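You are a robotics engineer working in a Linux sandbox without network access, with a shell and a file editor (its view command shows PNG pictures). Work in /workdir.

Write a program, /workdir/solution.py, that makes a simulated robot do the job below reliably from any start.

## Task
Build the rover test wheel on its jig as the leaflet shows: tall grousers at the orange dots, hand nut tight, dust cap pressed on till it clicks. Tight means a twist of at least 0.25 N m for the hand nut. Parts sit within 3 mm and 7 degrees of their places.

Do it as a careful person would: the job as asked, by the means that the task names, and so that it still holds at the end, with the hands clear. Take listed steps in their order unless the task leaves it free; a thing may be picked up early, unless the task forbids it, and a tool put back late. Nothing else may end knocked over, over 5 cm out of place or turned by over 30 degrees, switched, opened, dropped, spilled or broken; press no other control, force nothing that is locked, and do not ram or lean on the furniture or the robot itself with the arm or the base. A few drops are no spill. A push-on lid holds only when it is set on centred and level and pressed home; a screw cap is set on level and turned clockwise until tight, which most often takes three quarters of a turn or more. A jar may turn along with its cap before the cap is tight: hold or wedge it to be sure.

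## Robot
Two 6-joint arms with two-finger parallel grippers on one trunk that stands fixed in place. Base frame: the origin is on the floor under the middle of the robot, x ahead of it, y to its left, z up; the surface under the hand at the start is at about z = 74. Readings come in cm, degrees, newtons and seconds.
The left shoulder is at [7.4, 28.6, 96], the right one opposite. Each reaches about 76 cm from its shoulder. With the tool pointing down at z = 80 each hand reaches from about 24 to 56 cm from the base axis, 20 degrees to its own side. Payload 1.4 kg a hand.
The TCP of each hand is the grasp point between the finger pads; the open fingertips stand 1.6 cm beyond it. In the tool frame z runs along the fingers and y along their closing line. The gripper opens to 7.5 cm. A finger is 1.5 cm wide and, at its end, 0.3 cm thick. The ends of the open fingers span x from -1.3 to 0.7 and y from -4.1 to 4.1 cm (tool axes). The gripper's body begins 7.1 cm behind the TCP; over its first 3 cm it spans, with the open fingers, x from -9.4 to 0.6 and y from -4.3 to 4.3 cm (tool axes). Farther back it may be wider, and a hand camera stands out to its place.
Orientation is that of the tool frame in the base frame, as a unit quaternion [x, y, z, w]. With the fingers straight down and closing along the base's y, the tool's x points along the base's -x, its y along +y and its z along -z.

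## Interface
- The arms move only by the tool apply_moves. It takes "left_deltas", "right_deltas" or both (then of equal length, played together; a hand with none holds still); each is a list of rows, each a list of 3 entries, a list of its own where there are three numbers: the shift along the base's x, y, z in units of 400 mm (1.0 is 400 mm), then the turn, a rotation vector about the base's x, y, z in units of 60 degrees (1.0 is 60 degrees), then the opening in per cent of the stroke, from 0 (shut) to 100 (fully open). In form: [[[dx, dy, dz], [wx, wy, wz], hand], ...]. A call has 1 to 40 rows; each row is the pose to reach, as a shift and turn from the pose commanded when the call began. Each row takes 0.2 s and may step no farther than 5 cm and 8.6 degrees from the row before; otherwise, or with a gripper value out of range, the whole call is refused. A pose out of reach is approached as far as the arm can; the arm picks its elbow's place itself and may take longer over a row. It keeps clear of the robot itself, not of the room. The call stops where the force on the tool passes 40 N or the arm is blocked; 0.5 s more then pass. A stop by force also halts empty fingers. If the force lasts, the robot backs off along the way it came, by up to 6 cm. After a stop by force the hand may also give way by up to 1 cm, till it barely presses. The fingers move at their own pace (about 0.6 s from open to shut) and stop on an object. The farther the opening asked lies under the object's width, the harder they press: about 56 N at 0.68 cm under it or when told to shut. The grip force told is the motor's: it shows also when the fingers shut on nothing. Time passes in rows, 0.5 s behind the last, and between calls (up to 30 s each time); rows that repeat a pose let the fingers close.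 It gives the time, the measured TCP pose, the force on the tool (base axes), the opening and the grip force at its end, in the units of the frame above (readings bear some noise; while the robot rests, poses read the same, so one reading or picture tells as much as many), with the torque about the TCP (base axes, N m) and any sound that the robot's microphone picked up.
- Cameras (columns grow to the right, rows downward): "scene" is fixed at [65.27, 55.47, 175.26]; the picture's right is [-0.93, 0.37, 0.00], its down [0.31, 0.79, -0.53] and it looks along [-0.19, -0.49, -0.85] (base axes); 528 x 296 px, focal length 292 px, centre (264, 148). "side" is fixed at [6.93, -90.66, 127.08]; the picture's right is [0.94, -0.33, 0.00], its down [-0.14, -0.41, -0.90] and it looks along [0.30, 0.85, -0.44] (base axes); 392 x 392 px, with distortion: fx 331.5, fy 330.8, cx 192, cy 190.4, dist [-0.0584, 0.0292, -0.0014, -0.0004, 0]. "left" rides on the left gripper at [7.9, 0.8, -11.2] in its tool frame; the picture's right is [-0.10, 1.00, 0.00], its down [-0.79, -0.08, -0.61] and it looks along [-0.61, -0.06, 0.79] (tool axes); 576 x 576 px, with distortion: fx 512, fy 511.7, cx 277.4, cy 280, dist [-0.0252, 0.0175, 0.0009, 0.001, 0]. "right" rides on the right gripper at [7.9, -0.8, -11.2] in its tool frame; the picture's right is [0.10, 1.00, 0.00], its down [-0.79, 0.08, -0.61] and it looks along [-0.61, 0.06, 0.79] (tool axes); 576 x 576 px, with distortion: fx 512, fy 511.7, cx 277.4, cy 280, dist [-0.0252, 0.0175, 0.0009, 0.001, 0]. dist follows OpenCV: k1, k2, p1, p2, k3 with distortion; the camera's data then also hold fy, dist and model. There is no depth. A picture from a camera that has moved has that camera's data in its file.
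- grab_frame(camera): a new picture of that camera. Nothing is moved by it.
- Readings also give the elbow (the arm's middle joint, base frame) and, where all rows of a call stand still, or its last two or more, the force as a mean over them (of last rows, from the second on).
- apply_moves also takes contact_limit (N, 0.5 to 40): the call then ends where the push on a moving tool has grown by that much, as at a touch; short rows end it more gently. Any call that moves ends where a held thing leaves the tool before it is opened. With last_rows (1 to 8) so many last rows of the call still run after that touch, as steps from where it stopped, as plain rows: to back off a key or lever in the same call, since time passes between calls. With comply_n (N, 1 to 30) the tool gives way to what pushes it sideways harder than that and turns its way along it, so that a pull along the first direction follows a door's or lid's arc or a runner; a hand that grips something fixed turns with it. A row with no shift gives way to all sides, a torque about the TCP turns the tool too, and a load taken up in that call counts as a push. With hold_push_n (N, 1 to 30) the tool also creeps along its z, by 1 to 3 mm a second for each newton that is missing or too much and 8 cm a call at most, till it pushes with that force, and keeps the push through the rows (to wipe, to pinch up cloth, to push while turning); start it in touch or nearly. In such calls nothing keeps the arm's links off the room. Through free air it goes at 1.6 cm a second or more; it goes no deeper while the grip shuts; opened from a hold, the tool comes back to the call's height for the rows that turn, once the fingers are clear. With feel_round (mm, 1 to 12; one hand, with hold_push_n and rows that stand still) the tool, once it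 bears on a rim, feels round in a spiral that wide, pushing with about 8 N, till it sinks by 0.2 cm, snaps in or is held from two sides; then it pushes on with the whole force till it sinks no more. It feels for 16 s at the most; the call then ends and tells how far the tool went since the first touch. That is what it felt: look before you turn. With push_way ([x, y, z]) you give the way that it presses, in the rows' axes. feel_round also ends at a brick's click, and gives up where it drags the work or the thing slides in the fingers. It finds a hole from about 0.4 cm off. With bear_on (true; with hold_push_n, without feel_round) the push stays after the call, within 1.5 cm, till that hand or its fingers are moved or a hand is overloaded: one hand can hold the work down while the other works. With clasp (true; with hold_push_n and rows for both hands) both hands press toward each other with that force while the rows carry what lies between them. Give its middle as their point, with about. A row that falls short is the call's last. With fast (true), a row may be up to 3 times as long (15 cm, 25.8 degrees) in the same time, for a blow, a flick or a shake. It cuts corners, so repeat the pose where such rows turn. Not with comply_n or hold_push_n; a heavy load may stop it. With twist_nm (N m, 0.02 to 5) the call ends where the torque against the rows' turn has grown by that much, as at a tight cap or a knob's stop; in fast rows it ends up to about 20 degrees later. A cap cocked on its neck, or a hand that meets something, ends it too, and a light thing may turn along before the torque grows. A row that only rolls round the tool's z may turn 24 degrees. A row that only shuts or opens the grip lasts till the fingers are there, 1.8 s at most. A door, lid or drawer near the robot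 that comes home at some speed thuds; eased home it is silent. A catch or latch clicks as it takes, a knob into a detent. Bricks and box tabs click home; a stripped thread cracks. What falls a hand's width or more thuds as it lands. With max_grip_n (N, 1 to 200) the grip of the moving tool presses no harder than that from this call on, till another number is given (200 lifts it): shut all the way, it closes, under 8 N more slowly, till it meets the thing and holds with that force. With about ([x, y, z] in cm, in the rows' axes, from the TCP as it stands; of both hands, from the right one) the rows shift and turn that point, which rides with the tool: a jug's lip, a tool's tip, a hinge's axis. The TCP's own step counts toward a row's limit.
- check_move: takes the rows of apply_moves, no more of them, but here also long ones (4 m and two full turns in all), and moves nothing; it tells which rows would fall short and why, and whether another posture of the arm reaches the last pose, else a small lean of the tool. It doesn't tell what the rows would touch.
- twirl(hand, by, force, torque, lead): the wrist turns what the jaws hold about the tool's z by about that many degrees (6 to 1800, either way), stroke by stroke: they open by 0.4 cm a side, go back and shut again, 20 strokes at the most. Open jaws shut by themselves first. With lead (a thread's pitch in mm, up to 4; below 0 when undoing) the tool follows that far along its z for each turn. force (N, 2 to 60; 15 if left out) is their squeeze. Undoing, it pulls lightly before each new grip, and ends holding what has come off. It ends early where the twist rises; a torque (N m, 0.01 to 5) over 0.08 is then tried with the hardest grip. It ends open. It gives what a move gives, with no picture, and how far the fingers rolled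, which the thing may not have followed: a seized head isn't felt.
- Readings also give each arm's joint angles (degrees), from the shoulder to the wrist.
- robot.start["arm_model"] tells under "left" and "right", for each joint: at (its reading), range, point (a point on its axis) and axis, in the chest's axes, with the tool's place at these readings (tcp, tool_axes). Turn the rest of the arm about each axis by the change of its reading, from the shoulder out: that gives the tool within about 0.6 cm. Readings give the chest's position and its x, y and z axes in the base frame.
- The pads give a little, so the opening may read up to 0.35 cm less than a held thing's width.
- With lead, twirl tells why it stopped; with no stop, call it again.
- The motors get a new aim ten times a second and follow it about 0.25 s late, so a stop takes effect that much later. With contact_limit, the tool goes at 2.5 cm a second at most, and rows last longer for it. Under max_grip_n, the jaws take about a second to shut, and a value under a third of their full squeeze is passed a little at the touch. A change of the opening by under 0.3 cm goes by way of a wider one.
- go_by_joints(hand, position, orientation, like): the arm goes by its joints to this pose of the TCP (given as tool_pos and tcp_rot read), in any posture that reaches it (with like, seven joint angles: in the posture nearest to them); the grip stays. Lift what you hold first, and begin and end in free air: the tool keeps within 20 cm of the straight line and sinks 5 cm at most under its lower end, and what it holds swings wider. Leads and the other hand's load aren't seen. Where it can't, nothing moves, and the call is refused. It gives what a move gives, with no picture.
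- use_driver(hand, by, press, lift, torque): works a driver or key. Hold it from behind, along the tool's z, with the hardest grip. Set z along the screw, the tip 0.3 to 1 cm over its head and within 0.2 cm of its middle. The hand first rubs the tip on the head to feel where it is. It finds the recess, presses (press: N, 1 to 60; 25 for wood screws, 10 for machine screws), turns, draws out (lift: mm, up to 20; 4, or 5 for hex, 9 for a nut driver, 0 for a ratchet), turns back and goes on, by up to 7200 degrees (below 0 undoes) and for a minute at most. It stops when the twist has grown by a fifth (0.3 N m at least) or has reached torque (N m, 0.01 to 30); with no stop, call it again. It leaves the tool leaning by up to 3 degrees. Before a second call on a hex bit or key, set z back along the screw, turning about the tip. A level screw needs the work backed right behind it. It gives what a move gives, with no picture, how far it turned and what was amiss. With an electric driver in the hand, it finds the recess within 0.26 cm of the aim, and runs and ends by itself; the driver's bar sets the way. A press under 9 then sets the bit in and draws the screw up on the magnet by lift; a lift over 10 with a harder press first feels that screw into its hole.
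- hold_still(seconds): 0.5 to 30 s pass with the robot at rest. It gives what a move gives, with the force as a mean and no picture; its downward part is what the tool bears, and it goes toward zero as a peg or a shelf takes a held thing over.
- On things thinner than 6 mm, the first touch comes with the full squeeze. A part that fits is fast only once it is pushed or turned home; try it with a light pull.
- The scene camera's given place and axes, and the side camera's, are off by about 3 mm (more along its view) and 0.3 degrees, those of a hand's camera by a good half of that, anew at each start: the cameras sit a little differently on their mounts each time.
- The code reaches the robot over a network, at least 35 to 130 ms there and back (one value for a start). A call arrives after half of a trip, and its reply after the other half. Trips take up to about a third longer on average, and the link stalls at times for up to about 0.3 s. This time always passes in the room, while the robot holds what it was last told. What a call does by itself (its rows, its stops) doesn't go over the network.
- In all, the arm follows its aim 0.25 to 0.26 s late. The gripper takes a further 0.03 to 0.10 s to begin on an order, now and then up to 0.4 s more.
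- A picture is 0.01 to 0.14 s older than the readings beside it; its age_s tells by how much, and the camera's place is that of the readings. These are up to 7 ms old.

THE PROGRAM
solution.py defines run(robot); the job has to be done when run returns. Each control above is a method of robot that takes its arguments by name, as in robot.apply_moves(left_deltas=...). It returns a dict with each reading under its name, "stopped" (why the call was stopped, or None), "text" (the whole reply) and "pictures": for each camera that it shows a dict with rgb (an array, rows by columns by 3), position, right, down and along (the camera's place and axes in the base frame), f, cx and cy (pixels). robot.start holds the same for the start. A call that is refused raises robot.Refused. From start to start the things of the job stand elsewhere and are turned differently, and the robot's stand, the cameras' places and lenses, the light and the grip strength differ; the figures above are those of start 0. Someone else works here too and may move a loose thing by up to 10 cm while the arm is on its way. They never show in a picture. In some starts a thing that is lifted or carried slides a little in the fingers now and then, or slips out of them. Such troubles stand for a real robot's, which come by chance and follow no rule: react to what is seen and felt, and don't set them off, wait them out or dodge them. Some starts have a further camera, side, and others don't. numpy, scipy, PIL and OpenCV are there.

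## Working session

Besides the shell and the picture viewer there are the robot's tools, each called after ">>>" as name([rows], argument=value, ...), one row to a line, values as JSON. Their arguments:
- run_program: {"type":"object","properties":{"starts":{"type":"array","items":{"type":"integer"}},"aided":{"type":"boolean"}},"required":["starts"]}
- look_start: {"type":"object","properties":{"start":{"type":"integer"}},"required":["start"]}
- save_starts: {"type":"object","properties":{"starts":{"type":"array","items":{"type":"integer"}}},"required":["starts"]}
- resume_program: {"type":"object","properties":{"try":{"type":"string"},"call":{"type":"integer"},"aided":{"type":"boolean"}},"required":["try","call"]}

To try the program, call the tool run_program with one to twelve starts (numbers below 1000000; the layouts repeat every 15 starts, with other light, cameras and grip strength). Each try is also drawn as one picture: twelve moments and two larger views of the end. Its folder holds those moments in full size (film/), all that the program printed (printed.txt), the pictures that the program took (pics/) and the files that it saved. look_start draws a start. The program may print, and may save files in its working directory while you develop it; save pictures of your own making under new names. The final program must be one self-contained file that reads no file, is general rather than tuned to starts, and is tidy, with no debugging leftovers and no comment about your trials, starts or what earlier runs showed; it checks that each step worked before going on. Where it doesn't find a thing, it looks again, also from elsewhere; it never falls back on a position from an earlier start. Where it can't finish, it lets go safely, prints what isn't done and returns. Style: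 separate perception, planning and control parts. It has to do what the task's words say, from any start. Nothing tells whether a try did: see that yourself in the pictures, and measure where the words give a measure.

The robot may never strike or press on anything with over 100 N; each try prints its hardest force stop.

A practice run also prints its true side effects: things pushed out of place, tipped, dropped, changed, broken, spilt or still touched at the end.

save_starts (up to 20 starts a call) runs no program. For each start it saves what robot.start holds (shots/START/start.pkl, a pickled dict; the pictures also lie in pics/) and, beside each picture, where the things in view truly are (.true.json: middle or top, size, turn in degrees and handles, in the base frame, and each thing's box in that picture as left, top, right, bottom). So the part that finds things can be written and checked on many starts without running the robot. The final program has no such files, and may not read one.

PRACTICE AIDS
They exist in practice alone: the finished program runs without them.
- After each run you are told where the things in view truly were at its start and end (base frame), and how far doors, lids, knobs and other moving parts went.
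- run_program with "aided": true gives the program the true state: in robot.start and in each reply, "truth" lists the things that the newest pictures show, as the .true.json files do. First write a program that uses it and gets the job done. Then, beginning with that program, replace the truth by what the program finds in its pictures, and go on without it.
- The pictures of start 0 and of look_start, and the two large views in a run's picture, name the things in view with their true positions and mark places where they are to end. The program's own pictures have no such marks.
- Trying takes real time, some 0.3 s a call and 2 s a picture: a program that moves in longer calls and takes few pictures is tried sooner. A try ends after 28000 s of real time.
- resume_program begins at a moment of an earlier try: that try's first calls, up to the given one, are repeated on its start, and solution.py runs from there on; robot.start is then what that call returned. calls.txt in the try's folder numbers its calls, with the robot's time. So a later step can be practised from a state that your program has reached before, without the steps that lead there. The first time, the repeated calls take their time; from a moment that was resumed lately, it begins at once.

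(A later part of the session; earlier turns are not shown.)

View /workdir/v/a.png

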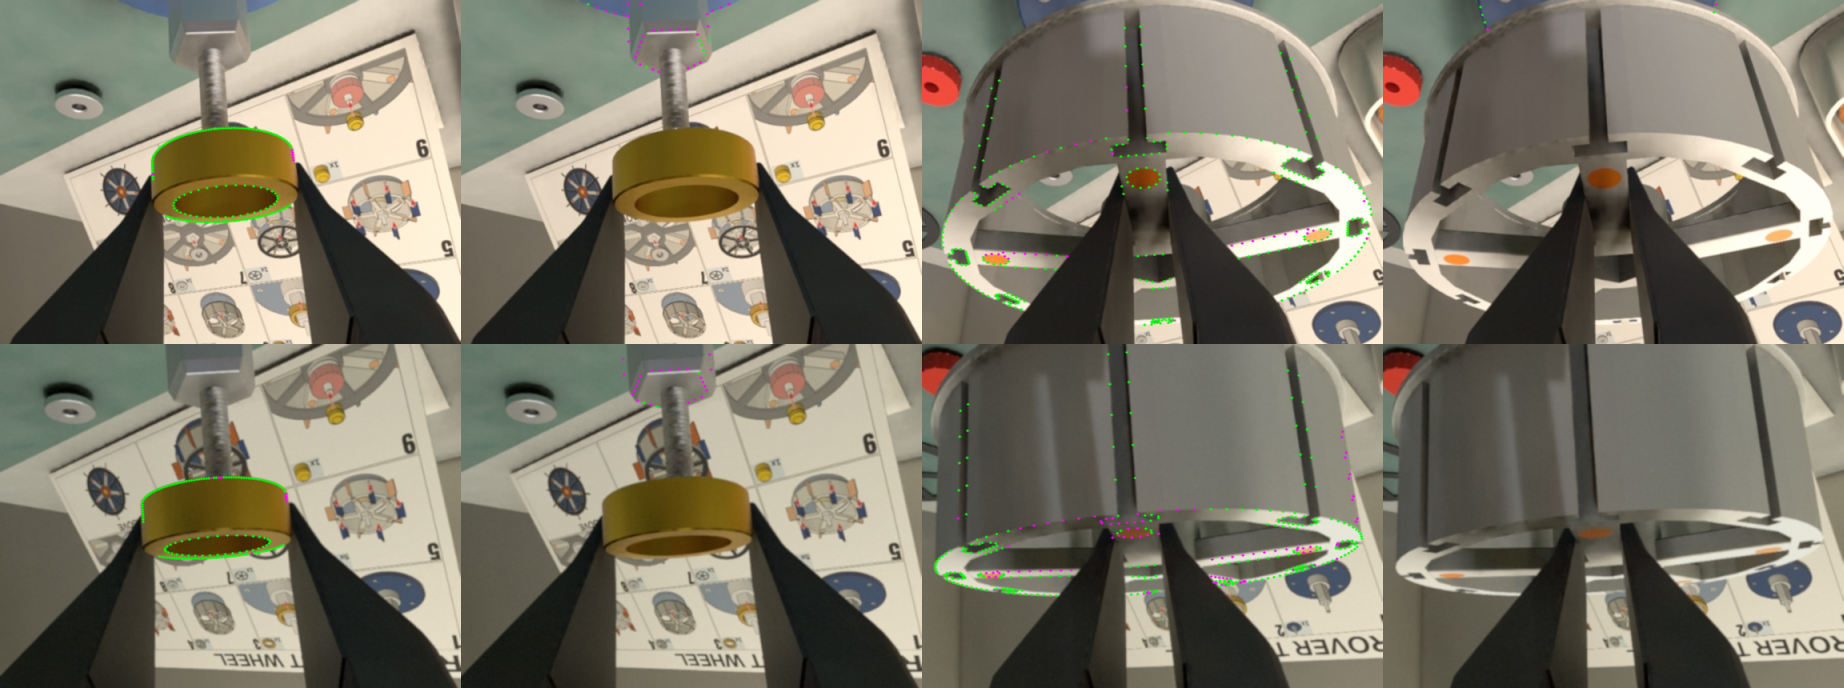

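```bash
cd /workdir; ls; wc -l src/*.py; cat src/a_geometry.py src/b_robot.py src/c_parts.py
```

```text
cal.py
cmp.py
dev.py
devtail.py
drumT.pkl
err_006_start0.pkl
err_006_start2.pkl
kin0.py
lags.py
lib0.py
old
pics
runs
shots
show.py
solution.py
src
start0
tile.py
v
  161 src/a_geometry.py
  122 src/b_robot.py
  216 src/c_parts.py
  320 src/d_vision.py
  399 src/e_bench.py
  354 src/f_planning.py
  179 src/g_control.py
  241 src/h_task.py
 1992 total
"""Builds the rover test wheel on its jig.

The parts of this file: geometry, models, perception, planning, control and the task.
Lengths are in cm and angles in degrees; poses are 4x4 matrices in the base frame.
"""
import itertools
import math

import cv2
import numpy as np
from scipy.optimize import linear_sum_assignment
from scipy.spatial import ConvexHull
from scipy.spatial.transform import Rotation


class Trouble(Exception):
    """A step did not work out."""


# ======================================================================================
# Geometry
# ======================================================================================

X, Y, Z = 0, 1, 2
RAD = math.pi / 180
inv = np.linalg.inv
norm = np.linalg.norm


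def shift(x=0.0, y=0.0, z=0.0):
    pose = np.eye(4)
    pose[:3, 3] = x, y, z
    return pose


def turn(axis, angle):
    """The turn about a coordinate axis; an array of angles gives an array of poses."""
    angle = np.asarray(angle, float) * RAD
    pose = np.tile(np.eye(4), angle.shape + (1, 1))
    i, j = (axis + 1) % 3, (axis + 2) % 3
    pose[..., i, i] = pose[..., j, j] = np.cos(angle)
    pose[..., j, i] = np.sin(angle)
    pose[..., i, j] = -np.sin(angle)
    return pose


def pose_from(rotation, position):
    pose = shift(*position)
    pose[:3, :3] = rotation
    return pose


def nudge(vector):
    """The pose of a shift and a rotation vector."""
    return pose_from(Rotation.from_rotvec(vector[3:], degrees=True).as_matrix(), vector[:3])


def offset(pose):
    """The shift and the rotation vector of a pose."""
    return np.r_[pose[:3, 3], Rotation.from_matrix(pose[:3, :3]).as_rotvec(degrees=True)]


def transform(pose, points):
    return np.asarray(points) @ np.swapaxes(pose[..., :3, :3], -1, -2) + pose[..., None, :3, 3]


def skew(v):
    return np.array([[0, -v[2], v[1]], [v[2], 0, -v[0]], [-v[1], v[0], 0]])


def adjoint(pose):
    """Carries a nudge in the pose's own frame over to its parent's frame."""
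    rotation = pose[:3, :3]
    return np.block([[rotation, skew(pose[:3, 3]) @ rotation * RAD], [np.zeros((3, 3)), rotation]])


def unit(vectors):
    return vectors / np.maximum(norm(vectors, axis=-1, keepdims=True), 1e-9)


def wrap(angle, period=360.0):
    return (angle + period / 2) % period - period / 2


def yaw_of(pose):
    return math.degrees(math.atan2(pose[1, 0], pose[0, 0]))


def tilt_of(pose):
    return math.degrees(math.acos(np.clip(pose[2, 2], -1, 1)))


def distance(a, b):
    return float(norm(a[:3, 3] - b[:3, 3]))


def blend(a, b, share):
    """The pose that lies the given share of the way from a to b."""
    return a @ nudge(share * offset(inv(a) @ b))


class Convex:
    """A convex solid, given by its corners."""

    def __init__(self, corners):
        self.corners = np.array(corners, float)
        self.planes = np.unique(ConvexHull(self.corners).equations.round(4), axis=0)

    def distance(self, points):
        return (points @ self.planes[:, :3].T + self.planes[:, 3]).max(-1)

    def hides(self, points, eye, margin):
        """Which points lie behind or in the solid, grown by the margin, as seen from the eye."""
        height = points @ self.planes[:, :3].T + self.planes[:, 3] - margin
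        rate = (eye - points) @ self.planes[:, :3].T
        crossing = -height / np.where(np.abs(rate) < 1e-9, 1e-9, rate)
        enters = np.where(rate < 0, crossing, 0).max(1)
        leaves = np.where(rate >= 0, crossing, 1).min(1)
        return np.maximum(enters, 0) < np.minimum(leaves, 1)

    def moved(self, pose):
        return Convex(transform(pose, self.corners))


def box(xs, ys, zs):
    return Convex(list(itertools.product(xs, ys, zs)))


def polygon(radius, z, count):
    """The corners of a regular polygon, one of whose sides faces along x."""
    angles = (np.arange(count) + 0.5) * 2 * math.pi / count
    return np.c_[radius * np.cos(angles), radius * np.sin(angles), np.full(count, z)]


def prism(levels, count=24):
    """A solid through regular polygons, each given as (radius, z)."""
    return Convex(np.vstack([polygon(radius, z, count) for radius, z in levels]))


def line(a, b, count):
    """Points along an edge, each with the edge's direction."""
    a, b = np.array(a, float), np.array(b, float)
    shares = (np.arange(count) + 1) / (count + 1)
    return np.c_[a + shares[:, None] * (b - a), np.tile(unit(b - a), (count, 1))]


def arc(radius, z, count, start=0.0, end=360.0):
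    """Points along an arc about the z axis, each with the arc's direction."""
    angles = (start + (end - start) * (np.arange(count) + 0.5) / count) * RAD
    way = np.sign(end - start)
    cos, sin = np.cos(angles), np.sin(angles)
    return np.c_[radius * cos, radius * sin, np.full(count, z), -way * sin, way * cos, 0 * angles]


def moved_edge(pose, edge):
    return np.c_[transform(pose, edge[:, :3]), edge[:, 3:6] @ pose[:3, :3].T]


def around(count, *edges):
    """The edges, repeated evenly round the z axis."""
    return np.vstack([moved_edge(turn(Z, 360 * k / count), np.vstack(edges)) for k in range(count)])


# ======================================================================================
# Models: the robot
# ======================================================================================

SIDES = {"left": 1, "right": -1}
STROKE = 7.5
DOWN = turn(Y, 180)


class Kinematics:
    """An arm's chain. Its joints: swing, shoulder, elbow, wrist pitch, wrist yaw and roll."""

    AXES = (Z, Y, Y, Y, Z, X)
    LINKS = (shift(), shift(x=2.0), shift(z=26.4), shift(24.5, 0, 6.0), shift(x=7.4), shift())
    TOOL = shift(16.6, 0, -4.4) @ turn(Y, 90)
    LOW = np.array([-148, -88, -88, -88, -88, -118.0])
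    HIGH = np.array([148, 118, 85, 88, 88, 118.0])
    STRETCHED = -90 + math.degrees(math.atan2(6.0, 24.5))

    def __init__(self, side, readings):
        chest = Rotation.from_matrix(np.transpose(readings["chest axes"])).as_matrix()
        self.base = pose_from(chest, readings["chest position"]) @ shift(6, 30 * SIDES[side], 0)

    def frames(self, joints):
        """The frames of the six joints and of the tool."""
        pose, frames = self.base, []
        for k, (link, axis) in enumerate(zip(self.LINKS, self.AXES)):
            pose = pose @ link @ turn(axis, joints[..., k])
            frames.append(pose)
        return frames + [pose @ self.TOOL]

    def forward(self, joints):
        return self.frames(joints)[-1]

    def inverse(self, tool):
        """The joints for tool poses, with the elbow up; NaN where the arm is too short."""
        wrist = inv(self.base) @ tool @ inv(self.TOOL)
        swing = np.arctan2(wrist[..., 1, 3], wrist[..., 0, 3]) / RAD
        wrist = turn(Z, -swing) @ wrist
        pitch = np.arctan2(-wrist[..., 2, 0], wrist[..., 0, 0]) / RAD
        yaw = np.arcsin(np.clip(wrist[..., 1, 0], -1, 1)) / RAD
        roll = np.arctan2(-wrist[..., 1, 2], wrist[..., 1, 1]) / RAD
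        ahead = wrist[..., 0, 3] - self.LINKS[1][0, 3] - self.LINKS[4][0, 3] * np.cos(pitch * RAD)
        above = wrist[..., 2, 3] + self.LINKS[4][0, 3] * np.sin(pitch * RAD)
        upper, fore = norm(self.LINKS[2][:3, 3]), norm(self.LINKS[3][:3, 3])
        cos = (ahead ** 2 + above ** 2 - upper ** 2 - fore ** 2) / (2 * upper * fore)
        bend = np.arccos(np.where(np.abs(cos) <= 1, cos, np.nan))
        shoulder = (np.arctan2(ahead, above) - np.arctan2(fore * np.sin(bend), upper + fore * cos)) / RAD
        elbow = bend / RAD + self.STRETCHED
        return np.stack([swing, shoulder, elbow, wrap(pitch - shoulder - elbow), yaw, roll], -1)

    def slack(self, joints):
        """How far the joints are from their limits and from a stretched arm."""
        low = np.maximum(self.LOW, [-180, -180, self.STRETCHED + 12, -180, -180, -180])
        return np.nan_to_num(np.minimum(joints - low, self.HIGH - joints).min(-1), nan=-90.0)

    def jacobian(self, joints):
        """The tool's nudge, in its own frame, for a degree of each joint."""
        *frames, tool = self.frames(joints)
        return np.transpose([adjoint(inv(tool) @ f)[:, 3 + axis] for f, axis in zip(frames, self.AXES)])

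    def torques(self, joints, point, force):
        """The torque (N m) on each joint of a force (N) that acts at a point of the tool frame."""
        *frames, tool = self.frames(joints)
        return moments(frames, tool @ shift(*point), force)

    def gravity(self, joints, load):
        """The torque on each joint of the arm's weight and of a load, given as its place and weight."""
        *frames, tool = self.frames(joints)
        weights = ((frames[2], 14.7, 1), (frames[3], 6.9, 2), (frames[4], 4.4, 3),
                   (tool @ shift(-4.0, 0, -11), 9.8, 5), (tool @ shift(*load[0]), load[1], 5))
        return sum(moments(frames, place, (0, 0, -weight)) * (np.arange(6) <= last) for place, weight, last in weights)


def moments(frames, place, force):
    return np.stack([(np.cross((place - frame)[..., :3, 3], force) * frame[..., :3, axis]).sum(-1)
                     for frame, axis in zip(frames, Kinematics.AXES)], -1) / 100


# A finger, level by level from its tip: tool z, tool x of its slanted edge, thickness.
FINGER = ((1.6, -0.55, 0.25), (0.0, -1.9, 0.45), (-1.3, -3.0, 0.65), (-3.6, -5.1, 1.55),
          (-5.3, -9.2, 2.2), (-7.0, -9.4, 2.2))
FINGER_FRONT = 0.65
PAD = np.array([-0.15, 0.0, 0.85])


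def finger_solids(sign):
    """The finger on one side, with its pad in the plane y = 0."""
    rings = [[(x, sign * y, z) for x in (back, FINGER_FRONT) for y in (0, thickness)]
             for z, back, thickness in FINGER]
    return [Convex(a + b) for a, b in zip(rings, rings[1:])]


def balls(a, b, radius):
    """A row of spheres (x, y, z, radius) from a to b."""
    count = 1 + math.ceil(norm(np.subtract(b, a)) / max(1.3 * radius, 0.5))
    return np.c_[np.linspace(a, b, count), np.full(count, radius)]


def finger_balls():
    levels = np.array(FINGER)[::-1]
    rows = []
    for z in (1.45, 0.9, 0.3, -0.4, -1.3, -2.3, -3.4, -4.7, -6.1):
        back, thickness = (np.interp(z, levels[:, 0], levels[:, k]) for k in (1, 2))
        radius = thickness / 2
        rows.append(balls((back + radius, radius, z), (FINGER_FRONT - radius, radius, z), radius))
    return np.vstack(rows)


FINGER_SOLIDS = {sign: finger_solids(sign) for sign in (1, -1)}
FINGER_BALLS = finger_balls()
BODY_BALLS = np.vstack([balls((x, -3, -8.4), (x, 3, -8.4), 1.5) for x in (-8, -5.6, -3.2, -0.8)]
                       + [balls((-4.4, 0, -11), (-4.4, 0, -19), 3.1), balls((0, 0, -12.4), (7, 0, -12), 1.0),
                          balls((8.7, -0.8, -11.8), (8.7, 0.8, -11.8), 1.8)])
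LINK_BALLS = {1: balls((0, 0, 0), (0, 0, 26.4), 4.2), 2: balls((0, 0, 6), (24.5, 0, 6), 3.6),
              3: np.vstack([balls((7.4, 0, 4), (7.4, 0, 7.5), 3.3), balls((0, 0, 0), (2, 0, 4), 3.4)])}


HAND_BALLS = np.vstack([FINGER_BALLS, FINGER_BALLS * (1, -1, 1, 1), BODY_BALLS])
HAND_SLIDES = np.repeat([0.5, -0.5, 0.0], [len(FINGER_BALLS), len(FINGER_BALLS), len(BODY_BALLS)])


# ======================================================================================
# Models: the parts
# ======================================================================================

TABLE_Z, MAT_Z = 74.0, 75.0


class Shape:
    """What a kind of part looks like and how much room it takes.

    Each edge is a pair: the picture feature that is higher on the edge's left, and points
    along the edge. A shape with a colour is also known by its outline in that colour.
    """

    def __init__(self, name, solids, edges=(), colour=None, period=0.0, lying=(), weight=0.0, bore=None):
        self.name, self.solids, self.edges, self.colour = name, solids, list(edges), colour
        self.period, self.weight, self.bore = period, weight, bore
        self.corners = np.vstack([solid.corners for solid in solids])
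        self.low, self.high = self.corners.min(0), self.corners.max(0)
        self.middle = (self.low + self.high) / 2
        self.radius = norm(self.corners - self.middle, axis=1).max()
        if period == 360:
            self.symmetries = turn(X, [0, 180])
        else:
            self.symmetries = turn(Z, np.arange(0, 360, period or 15))
        self.stances = [shift(z=-transform(pose, self.corners)[:, 2].min()) @ pose
                        for pose in (np.eye(4), *lying)]

    def stance_of(self, pose):
        """The number of the stance that is nearest to the pose."""
        ups = (pose @ self.symmetries)[:, 2, :3]
        return int(np.argmax([(ups @ stance[2, :3]).max() for stance in self.stances]))

    def turned_like(self, pose, like):
        """Of the poses in which the part looks as it does at this one, the nearest to another."""
        if not self.period:
            return pose @ turn(Z, yaw_of(inv(pose) @ like))
        return max(pose @ self.symmetries, key=lambda twin: np.trace(like[:3, :3].T @ twin[:3, :3]))

    def distance(self, points):
        return np.min([solid.distance(points) for solid in self.solids], axis=0)

    def hides(self, points, eye, margin):
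        return np.any([solid.hides(points, eye, margin) for solid in self.solids], axis=0)


def pentagon_edges(apothem, z, count):
    half = apothem * math.tan(36 * RAD)
    return around(5, line((apothem, -half, z), (apothem, half, z), count))


def pentagon(apothem, z):
    return apothem / math.cos(36 * RAD), z


def hole(edge):
    return edge * (1, 1, 1, -1, -1, -1)


def hoop(inner, outer, low, high, count):
    sector = Convex([(r * math.cos(a), r * math.sin(a), z) for r in (inner, outer)
                     for a in (0, 2 * math.pi / count) for z in (low, high)])
    return [sector.moved(turn(Z, 360 * k / count)) for k in range(count)]


def spokes(half_width, low, high, first):
    spoke = box((2.0, 7.7), (-half_width, half_width), (low, high))
    return [spoke.moved(turn(Z, first + 72 * k)) for k in range(5)]


def spoke_edges(half_width, z, first):
    sides = np.vstack([line((2.7, -half_width, z), (6.9, -half_width, z), 9),
                       line((6.9, half_width, z), (2.7, half_width, z), 9)])
    return around(5, moved_edge(turn(Z, first), sides))


DISC_TOP, COLLAR_TOP, SHAFT_TOP, STUD_TOP = 1.2, 4.0, 9.96, 13.8
DRUM_HEIGHT, DRUM_HUB = 6.0, 3.0
GROUSER_HALF, HEAD_THICKNESS, HEAD_WIDTH, BLADE_WIDTH = 2.775, 0.35, 1.4, 0.4


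def jig_shape():
    rim, apothem, shoulder = 8.0, 1.39, SHAFT_TOP - 0.39
    corner = pentagon(apothem, 0)[0] * np.array([math.cos(36 * RAD), math.sin(36 * RAD)])
    solids = [prism([(rim, 0), (rim, DISC_TOP)], 48), prism([(2.5, DISC_TOP), (2.5, COLLAR_TOP)]),
              prism([pentagon(apothem, COLLAR_TOP), pentagon(apothem, shoulder), pentagon(1.23, SHAFT_TOP)], 5),
              prism([(0.5, SHAFT_TOP), (0.5, STUD_TOP)], 12)]
    edges = [("any", arc(rim, DISC_TOP, 90)),
             ("bright", around(5, moved_edge(shift(x=6.2), arc(0.495, DISC_TOP + 0.24, 10)))),
             ("bright", arc(2.5, COLLAR_TOP, 40)),
             ("any", around(5, line((*corner, COLLAR_TOP), (*corner, shoulder), 8))),
             ("any", pentagon_edges(1.23, SHAFT_TOP, 5)), ("any", arc(0.4, STUD_TOP, 10))]
    return Shape("jig", solids, edges, period=72)


def drum_shape():
    outer, inner, z = 8.73, 7.6, DRUM_HEIGHT
    slot = [(outer, -0.25), (8.4, -0.25), (8.4, -0.75), (7.9, -0.75), (7.9, 0.75), (8.4, 0.75), (8.4, 0.25),
            (outer, 0.25)]
    slot_edges = [line((*a, z), (*b, z), n) for a, b, n in zip(slot, slot[1:], (1, 2, 2, 6, 2, 2, 1))]
    necks = [line((outer, -0.25, 0.6), (outer, -0.25, z), 5), line((outer, 0.25, z), (outer, 0.25, 0.6), 5)]
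    solids = (hoop(inner + 0.1, outer, 0, z, 20) + spokes(0.7, z - 1, z, 0)
              + [prism([(2.48, z - DRUM_HUB), (2.48, z)])])
    edges = [("bright", around(10, *slot_edges, arc(outer, z, 10, 4, 32))), ("bright", spoke_edges(0.7, z, 0)),
             ("bright", around(5, arc(2.48, z, 3, 25, 47), line((-inner, -1, z), (-inner, 1, z), 5))),
             ("bright", hole(pentagon_edges(1.43, z, 5))), ("any", around(10, *necks)),
             ("warm", around(5, moved_edge(shift(x=6.8), arc(0.51, z, 12))))]
    return Shape("wheel drum", solids, edges, period=72, weight=0.43)


def cover_shape():
    solids = hoop(7.55, 9.0, 0, 0.4, 20) + spokes(0.58, 0, 0.4, 36) + [prism([(2.38, 0), (2.38, 1.6)])]
    edges = [("any", arc(9.0, 0.4, 100)), ("any", around(5, arc(7.5, 0.4, 12, 26, -26))),
             ("any", spoke_edges(0.58, 0.4, 36)), ("any", arc(2.38, 1.6, 30)),
             ("any", hole(pentagon_edges(1.435, 1.6, 5)))]
    return Shape("wheel cover", solids, edges, period=72, weight=0.07)


def grouser_shape(name, length, colour):
    """A T-section: the back of its head is the plane x = 0, and its blade points along x."""
    def bar(back, front, width):
        ends = ((GROUSER_HALF, 0.1), (GROUSER_HALF - 0.16, 0.0))
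        return Convex([(x, y * (width / 2 - cut), sign * z) for z, cut in ends for sign in (1, -1)
                       for x in (back + cut, front - cut) for y in (1, -1)])

    lean = math.degrees(math.atan2((HEAD_WIDTH - BLADE_WIDTH) / 2, length - HEAD_THICKNESS))
    solids = [bar(0, HEAD_THICKNESS, HEAD_WIDTH), bar(0.1, length, BLADE_WIDTH)]
    return Shape(name, solids, colour=colour, period=360, weight=0.01,
                 lying=(turn(Y, -90), turn(Y, lean) @ turn(X, 90)))


def ring_shape(name, radius, bore, height, colour, weight):
    edges = [("bright", hole(arc(bore, height, round(16 + 12 * bore))))] if bore else []
    if not colour:
        edges.append(("any", arc(radius, height, 60)))
    return Shape(name, [prism([(radius, 0), (radius, height)], 40)], edges, colour, weight=weight,
                 bore=polygon(bore, height, 24) if bore else None)


JIG, DRUM, COVER = jig_shape(), drum_shape(), cover_shape()
TALL = grouser_shape("tall grouser", 3.0, "orange")
SHORT = grouser_shape("short grouser", 2.1, "blue")
SPACER = ring_shape("hub spacer", 2.5, 1.82, 1.6, "yellow", 0.05)
WASHER = ring_shape("washer", 1.9, 0.56, 0.6, None, 0.03)
NUT = ring_shape("hand nut", 2.0, 0.54, 1.9, "red", 0.03)
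CAP = ring_shape("dust cap", 1.0, 0, 1.7, "yellow", 0.005)
GROUSERS = (TALL, SHORT)
WASHER_POST = 1.0

# Heights of the parts' feet over the jig's foot when the wheel is built.
SPACER_Z = COLLAR_TOP
DRUM_Z = SPACER_Z + SPACER.high[Z] + DRUM_HUB - DRUM_HEIGHT
COVER_Z = DRUM_Z + DRUM_HEIGHT
WASHER_Z = COVER_Z + COVER.high[Z]
NUT_Z = WASHER_Z + WASHER.high[Z]
CAP_Z = NUT_Z + NUT.high[Z]


def fingertips_shape():
    """The ends of the open fingers, in the tool frame, with the edges that the hand's camera sees."""
    y = STROKE / 2
    outline = [(0.7, y + 0.66, -1.25), (0.7, y + 0.24, 1.5), (0.55, y + 0.22, 1.66), (0.55, y + 0.02, 1.66),
               (-0.5, y, 1.66), (-1.85, y, 0.06), (-2.95, y, -1.25)]
    edge = np.vstack([line(a, b, n) for a, b, n in zip(outline, outline[1:], (20, 0, 5, 8, 10, 8))])
    edges = [("dark", edge), ("dark", hole(edge * (1, -1, 1, 1, -1, 1)))]
    return Shape("fingertips", [box((-1, 0), (-1, 1), (-6, -5))], edges)


FINGERTIPS = fingertips_shape()
FINGERS = {sign: Shape("finger", solids) for sign, solids in FINGER_SOLIDS.items()}


class Seat:
    """A part's place in the jig's frame, and the way there from above.

    Over that place, `entry` is the height at which the part meets its guide, `clear` the height at
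    which it may move sideways, and `drops` are the heights at which it may be let go. `play` is how
    far off it may be aimed.
    """

    def __init__(self, shape, pose, entry, clear, drops, play):
        self.shape, self.pose, self.play = shape, pose, play
        self.entry, self.clear, self.drops = entry, clear, drops


def axle_seat(shape, foot, entry, drops):
    return Seat(shape, shift(z=foot), entry - foot, STUD_TOP + 0.7 - foot, drops, 0.08 if entry == STUD_TOP else 0.2)


def slot_seat(shape, angle):
    pose = turn(Z, angle) @ shift(7.975, 0, DRUM_Z + 0.4 + GROUSER_HALF)
    return Seat(shape, pose, DRUM_HEIGHT - 0.4, DRUM_HEIGHT + 0.3, (2.4,), 0.08)


# The leaflet's steps. The drum's orange dots are on its spokes, which lie at multiples of 72 degrees.
STEPS = {SPACER: [axle_seat(SPACER, SPACER_Z, SHAFT_TOP, (0.1, 1.0, 2.0, 3.0))],
         DRUM: [axle_seat(DRUM, DRUM_Z, SHAFT_TOP + DRUM_HUB - DRUM_HEIGHT, (0.0,))],
         TALL: [slot_seat(TALL, 72 * k) for k in range(5)],
         SHORT: [slot_seat(SHORT, 72 * k + 36) for k in range(5)],
         COVER: [axle_seat(COVER, COVER_Z, SHAFT_TOP, (0.0,))],
         WASHER: [axle_seat(WASHER, WASHER_Z, STUD_TOP, (0.8,))],
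         NUT: [axle_seat(NUT, NUT_Z, STUD_TOP, (0.3,))],
         CAP: [axle_seat(CAP, CAP_Z, STUD_TOP, (0.2,))]}


class Thing:
    """A part at a pose. Once it is on the jig, `seat` is its place in the jig's frame."""

    def __init__(self, shape, pose, seat=None):
        self.shape, self.pose, self.seat = shape, pose, seat

    @property
    def middle(self):
        return transform(self.pose, [self.shape.middle])[0]
```

```bash
cd /workdir; cat src/d_vision.py
```

```text
# ======================================================================================
# Perception: pictures and model fitting
# ======================================================================================

# Colour contrasts that do not change with shading, as weights of red, green and blue.
CONTRASTS = {"warm": (1, -0.5, -0.5), "orange": (1, -0.5, -0.5), "red": (1, -0.5, -0.5),
             "yellow": (0.5, 0.5, -1), "blue": (-1, 0, 1), "green": (-0.5, 1, -0.5)}
# Lowest hue, highest hue and lowest saturation of the parts' colours.
HUES = {"red": (-15, 12, 0.35), "orange": (12, 38, 0.4), "yellow": (39, 72, 0.33), "blue": (203, 240, 0.42)}


class View:
    """A picture, with the pose of its camera and the things that are known to block the sight."""

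    def __init__(self, picture):
        self.image = cv2.GaussianBlur(np.asarray(picture["rgb"], np.float32), (0, 0), 0.6)
        axes = Rotation.from_matrix(np.c_[picture["right"], picture["down"], picture["along"]])
        self.pose = pose_from(axes.as_matrix(), picture["position"])
        self.focal = np.array([picture["f"], picture.get("fy", picture["f"])])
        self.centre = np.array([picture["cx"], picture["cy"]])
        self.lens = np.array(picture.get("dist", np.zeros(5)), float)
        self.size = np.array(self.image.shape[1::-1])
        self.hand, self.last_row = [], self.size[1]
        self.features = {"any": self.image / math.sqrt(3)}

    def project(self, points):
        local = transform(inv(self.pose), points)
        x, y = np.moveaxis(np.clip(local[..., :2] / np.maximum(local[..., 2:], 0.5), -3, 3), -1, 0)
        k1, k2, p1, p2, k3 = self.lens
        r = np.minimum(x * x + y * y, 1.0)
        gain = 1 + r * (k1 + r * (k2 + r * k3))
        return np.stack([x * gain + 2 * p1 * x * y + p2 * (r + 2 * x * x),
                         y * gain + 2 * p2 * x * y + p1 * (r + 2 * y * y)], -1) * self.focal + self.centre

    def point_at(self, pixel, z):
        """Where the ray through a pixel meets the level z."""
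        flat = cv2.undistortPoints(((pixel - self.centre) / self.focal).reshape(1, 1, 2), np.eye(3), self.lens)
        ray = self.pose[:3, :3] @ np.append(flat, 1)
        return self.pose[:3, 3] + ray * (z - self.pose[2, 3]) / min(ray[2], -0.01)

    def contains(self, pixels, border=0.0):
        return ((pixels >= border) & (pixels <= np.array([self.size[0], self.last_row]) - 1 - border)).all(-1)

    def feature(self, name):
        if name not in self.features:
            if name in ("bright", "dark"):
                self.features[name] = self.image.mean(2) * (1 if name == "bright" else -1)
            else:
                self.features[name] = 300 * (self.image @ np.float32(CONTRASTS[name])) / (self.image.sum(2) + 30)
        return self.features[name]

    def coloured(self, colour, strictness=1.0):
        if "hsv" not in self.features:
            self.features["hsv"] = cv2.cvtColor(self.image, cv2.COLOR_RGB2HSV)
        hue, saturation, value = np.moveaxis(self.features["hsv"], -1, 0)
        low, high, least = HUES[colour]
        return ((hue - low) % 360 < high - low) & (saturation > least * strictness) & (value * saturation > 14 * strictness)

    def outlines(self, thing):
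        return [cv2.convexHull(self.project(transform(thing.pose, solid.corners)).astype(np.float32))[:, 0]
                for solid in thing.shape.solids]

    def covered(self, things, margin=0):
        """The pixels that the things cover."""
        mask = np.zeros(self.image.shape[:2], np.uint8)
        for thing in things:
            paint(mask, self.outlines(thing))
        return cv2.dilate(mask, np.ones((2 * margin + 1,) * 2, np.uint8)) > 0

    def blocked(self, things=()):
        mask = self.covered([*self.hand, *things], 4)
        mask[self.last_row:] = True
        return mask

    def sample(self, image, pixels):
        pixels = pixels.astype(np.float32)
        return cv2.remap(np.asarray(image, np.float32), pixels[..., 0], pixels[..., 1], cv2.INTER_LINEAR)

    def find_edges(self, feature, pixels, normals, radius):
        """How far along its normal from each pixel the likeliest edge lies; NaN if there is none."""
        steps = np.arange(-radius - 1, radius + 1.01, 0.5)
        profile = self.sample(self.feature(feature), pixels[:, None] + steps[:, None] * normals[:, None])
        slope = profile[:, :-2] - profile[:, 2:]
        slope = norm(slope, axis=2) if slope.ndim == 3 else slope
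        before, here, after, steps = slope[:, :-2], slope[:, 1:-1], slope[:, 2:], steps[2:-2]
        peak = (here >= before) & (here > after) & (here > 2.5)
        score = peak * np.sqrt(np.abs(here)) * np.exp(-(steps / radius) ** 2)
        best = np.arange(len(pixels)), score.argmax(1)
        curve = np.minimum(before[best] - 2 * here[best] + after[best], -1e-6)
        return np.where(score[best] > 0, steps[best[1]] + (before[best] - after[best]) / (4 * curve), np.nan)


def paint(mask, outlines, origin=0.0):
    for outline in outlines:
        cv2.fillConvexPoly(mask, np.round((outline - origin) * 16).astype(np.int32), 1, cv2.LINE_8, 4)
    return mask


def silhouette(view, thing, spacing=3.0):
    """Points along the outline of a thing as the view sees it, in the thing's frame."""
    pixels = [view.project(transform(thing.pose, s.corners)).astype(np.float32) for s in thing.shape.solids]
    hulls = [cv2.convexHull(p, clockwise=True, returnPoints=False)[:, 0] for p in pixels]
    points = []
    for k, (solid, hull) in enumerate(zip(thing.shape.solids, hulls)):
        ends = np.append(hull, hull[0])
        along = np.append(0, np.cumsum(norm(np.diff(pixels[k][ends], axis=0), axis=1)))
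        marks = np.linspace(0, along[-1], int(np.clip(along[-1] / spacing, 12, 160)), endpoint=False) + 0.3
        side = np.minimum(np.searchsorted(along, marks), len(hull)) - 1
        share = ((marks - along[side]) / np.maximum(np.diff(along)[side], 1e-6))[:, None]
        a, b = ends[side], ends[side + 1]
        outside = np.ones(len(marks), bool)
        for other, other_hull in zip(pixels[:k] + pixels[k + 1:], hulls[:k] + hulls[k + 1:]):
            outside &= [cv2.pointPolygonTest(other[other_hull], tuple(map(float, p)), True) < -0.5
                        for p in pixels[k][a] * (1 - share) + pixels[k][b] * share]
        start, step = solid.corners[a], solid.corners[b] - solid.corners[a]
        points.append(np.c_[start + share * step, unit(step)][outside])
    return np.vstack(points)


def in_sight(view, thing, points, blockers, margin):
    """Which of the points, given in the thing's frame, no blocker hides."""
    points, eye = transform(thing.pose, points), view.pose[:3, 3]
    free = np.ones(len(points), bool)
    for blocker in blockers:
        ways, to_middle = unit(points - eye), blocker.middle - eye
        near = norm(np.cross(ways, to_middle), axis=1) < blocker.shape.radius + margin
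        if near.any():
            back = inv(blocker.pose)
            free[near] &= ~blocker.shape.hides(transform(back, points[near]), transform(back, [eye])[0], margin)
    return free


def match_edges(view, thing, blockers, radius):
    """Model points that should show, the pixels where their edges were found, and the normals."""
    edges = [(feature, edge[in_sight(view, thing, edge[:, :3], [thing], -0.03)])
             for feature, edge in thing.shape.edges]
    if thing.shape.colour:
        edges.append((thing.shape.colour, silhouette(view, thing)))
    features = np.concatenate([np.full(len(edge), feature) for feature, edge in edges])
    edge = np.vstack([edge for _, edge in edges])
    pixels = view.project(transform(thing.pose, edge[:, :3]))
    ways = unit(view.project(transform(thing.pose, edge[:, :3] + 0.02 * edge[:, 3:])) - pixels)
    normals = np.c_[-ways[:, 1], ways[:, 0]]
    shows = view.contains(pixels, radius + 2)
    shows[shows] = in_sight(view, thing, edge[shows, :3], blockers, 0.06 + 0.02 * radius)
    steps = np.full(len(edge), np.nan)
    for feature in np.unique(features[shows]):
        some = shows & (features == feature)
        steps[some] = view.find_edges(feature, pixels[some], normals[some], radius)
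    found = pixels + steps[:, None] * normals
    return edge[shows, :3], found[shows], normals[shows], (features != "any")[shows], shows.sum() / max(len(shows), 1)


class Fit:
    """The pose at which a shape's edges lie best on those of a picture.

    `spread` is the covariance of the first guess and `information` what the picture adds, both
    for nudges in the part's frame. `seen` is the share of its edges that should show, and
    `support` the share of those that was found.
    """

    PIXEL_NOISE, EDGE_BIAS = 0.8, 0.35

    def __init__(self, view, shape, guess, spread, others=(), radii=(8, 5, 3, 2, 2)):
        self.shape, self.pose, self.guess = shape, guess, guess
        self.support = self.seen = self.count = self.error = 0.0
        self.information, self.bias = np.zeros((6, 6)), 0.0
        self.prior = np.diag(np.full(7, self.EDGE_BIAS ** -2))
        self.prior[:6, :6] = inv(spread)
        for radius in radii:
            thing = Thing(shape, self.pose)
            points, found, normals, signed, self.seen = match_edges(view, thing, [*view.hand, *others], radius)
            good = ~np.isnan(found[:, 0])
            if good.sum() < 12:
                self.support = self.count = 0.0
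                return
            for _ in range(3):
                errors = self.improve(view, points[good], found[good], normals[good], signed[good], radius)
            self.count = float((np.abs(errors) < 1.0).sum())
            self.support, self.error = self.count / len(points), float(np.median(np.abs(errors)))

    def improve(self, view, points, found, normals, signed, radius):
        errors = ((view.project(transform(self.pose, points)) - found) * normals).sum(1) + self.bias * signed
        relative = inv(view.pose) @ self.pose
        local = transform(relative, points)
        pull = normals * view.focal / local[:, 2:]
        pull = np.c_[pull, -(pull * local[:, :2]).sum(1) / local[:, 2]] @ relative[:3, :3]
        rows = np.c_[pull, np.cross(points, pull) * RAD, signed]
        scale = max(0.5, radius / 4)
        weights = 1 / (1 + (errors / scale) ** 2) / max(self.PIXEL_NOISE, scale) ** 2
        normal = rows.T @ (rows * weights[:, None])
        away = np.append(offset(inv(self.guess) @ self.pose), self.bias)
        step = -np.linalg.solve(normal + self.prior, rows.T @ (errors * weights) + self.prior @ away)
        self.pose, self.bias = self.pose @ nudge(step[:6]), self.bias + step[6]
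        self.information = normal[:6, :6] - np.outer(normal[6, :6], normal[6, :6]) / (normal + self.prior)[6, 6]
        return errors


def spread_of(sigmas, frame=np.eye(4)):
    """The covariance of independent nudges along the axes of a frame, given in the part's frame."""
    carry = adjoint(frame)
    return carry @ np.diag(np.square(sigmas)) @ carry.T


def level_spread(shape, pose, across, up, tilt, yaw):
    """The same for nudges along the base's axes, about the middle of the part."""
    return spread_of((across, across, up, tilt, tilt, yaw), pose_from(pose[:3, :3].T, shape.middle))


# ======================================================================================
# Perception: finding parts
# ======================================================================================

class Chart:
    """A grid of points over a rectangle of the bench."""

    def __init__(self, xs, ys, step=0.25):
        self.step, self.origin = step, np.array([xs[0], ys[0]])
        self.points = np.stack(np.meshgrid(np.arange(*xs, step), np.arange(*ys, step)), -1)

    def pixels(self, view, z):
        return view.project(np.dstack([self.points, np.full(self.points.shape[:2], z)]))

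    def cell(self, position):
        return tuple(np.round((np.asarray(position)[..., :2] - self.origin) / self.step).astype(int).T[::-1])


def plan_view(shape, yaw, step):
    """A part seen from straight above, and the band around it."""
    half = int((shape.high[X] + 1.2) / step)
    outlines = [cv2.convexHull(np.float32(transform(turn(Z, yaw), solid.corners)[:, :2] / step))[:, 0]
                for solid in shape.solids]
    inside = paint(np.zeros((2 * half + 1,) * 2, np.uint8), outlines, -half)
    if shape is WASHER:
        cv2.circle(inside, (half, half), round(0.5 / step), 0, -1)
    band = cv2.dilate(inside, cv2.getStructuringElement(cv2.MORPH_ELLIPSE, (2 * round(0.9 / step) + 1,) * 2))
    return np.float32(inside), np.float32(band - inside)


def guess_flat(view, shape, chart, floor, others=(), count=3):
    """Likely poses of a part that is known by its top face, with their scores, best first."""
    feature, top = {JIG: (view.feature("blue"), DISC_TOP), DRUM: (view.feature("bright"), DRUM_HEIGHT),
                    COVER: (-view.image[..., 1], 0.4), WASHER: (view.image[..., 0], 0.6)}[shape]
    pixels = chart.pixels(view, floor + top)
    valid = np.float32(view.sample(~view.blocked(others), pixels) > 0.99)
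    values = view.sample(feature, pixels) * valid

    def total(image, template):
        return cv2.filter2D(image, -1, template, borderType=cv2.BORDER_CONSTANT)

    yaws = np.arange(0, shape.period, 6) if shape in (DRUM, COVER) else [0.0]
    scores = []
    for yaw in yaws:
        inside, band = plan_view(shape, yaw, chart.step)
        counts = [np.maximum(total(valid, template), 1) for template in (inside, band)]
        means = [total(values, template) / n for template, n in zip((inside, band), counts)]
        scatter = sum(total(values ** 2, t) / n - m ** 2 for t, n, m in zip((inside, band), counts, means))
        share = np.minimum(counts[0] / inside.sum(), counts[1] / band.sum())
        contrast = means[0] - means[1]
        scores.append(contrast / np.sqrt(np.abs(contrast ** 2 + 2 * scatter) + 100) * np.sqrt(share) * (share > 0.3))
    best, which = np.max(scores, 0), np.argmax(scores, 0)
    guesses = []
    for _ in range(count):
        cell = np.unravel_index(best.argmax(), best.shape)
        guesses.append((float(best[cell]), shift(*chart.points[cell], floor) @ turn(Z, yaws[which[cell]])))
        best[norm(chart.points - chart.points[cell], axis=2) < 2.0] = -1
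    return [guess for guess in guesses if guess[0] > 0.25]


def colour_field(view, colour, hiding, others=()):
    """1 where the colour shows, -1 where it does not, and 0 where it is faint or hidden.

    The colour counts for nothing on the `hiding` things, and its lack for nothing on the others.
    """
    lacking = ~view.coloured(colour, 0.55) & ~view.blocked(others)
    return (np.float32(view.coloured(colour)) - lacking) * ~view.blocked(hiding)


def agreement(view, field, thing):
    """The shares of a thing's outline that show its colour and that show another."""
    outlines = view.outlines(thing)
    area = cv2.contourArea(cv2.convexHull(np.vstack(outlines)))
    mask = paint(np.zeros(field.shape, np.uint8), outlines)
    whole = view.contains(np.vstack(outlines)).all()
    if thing.shape.bore is not None:
        bore = np.float32(view.project(transform(thing.pose, thing.shape.bore)))
        mask -= mask & paint(np.zeros_like(mask), [bore])
        area -= cv2.contourArea(bore)
    values = field[mask > 0]
    area = max(len(values) if whole else area, 1)
    return (values > 0).sum() / area, (values < 0).sum() / area


def guess_coloured(view, shapes, field, blob, floor, count=5):
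    """Poses of the shapes whose outlines cover a blob best."""
    rows, columns = np.nonzero(blob)
    pixel = np.array([columns.mean(), rows.mean()])
    depth = norm(view.point_at(pixel, floor + 2) - view.pose[:3, 3])
    scale, half = min(1.0, 10 * depth / view.focal[0]), 64
    warp = np.c_[np.eye(2) * scale, half - scale * pixel]
    patch = cv2.warpAffine(np.where(blob, field, np.minimum(field, 0)), warp, (2 * half,) * 2)
    guesses = []
    for shape in shapes:
        for stance, yaw in itertools.product(shape.stances, np.arange(0, max(shape.period, 1), 15)):
            pose = shift(z=floor) @ turn(Z, yaw) @ stance
            middle = Thing(shape, pose).middle
            thing = Thing(shape, shift(*(view.point_at(pixel, middle[Z]) - middle)) @ pose)
            outlines = [(outline - pixel) * scale + half for outline in view.outlines(thing)]
            corner = np.floor(np.vstack(outlines).min(0))
            size = np.ceil(np.vstack(outlines).max(0) - corner).astype(int) + 1
            if size.max() < 2 * half:
                template = np.float32(paint(np.zeros(size[::-1], np.uint8), outlines, corner))
                if shape is SPACER:
                    template *= 0.8
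                _, score, _, place = cv2.minMaxLoc(cv2.matchTemplate(patch, template, cv2.TM_CCORR))
                moved = view.point_at(pixel + (place - corner) / scale, middle[Z])
                guesses.append((score, Thing(shape, shift(*(moved - middle)) @ pose)))
    return [thing for _, thing in sorted(guesses, key=lambda guess: -guess[0])[:count]]
```

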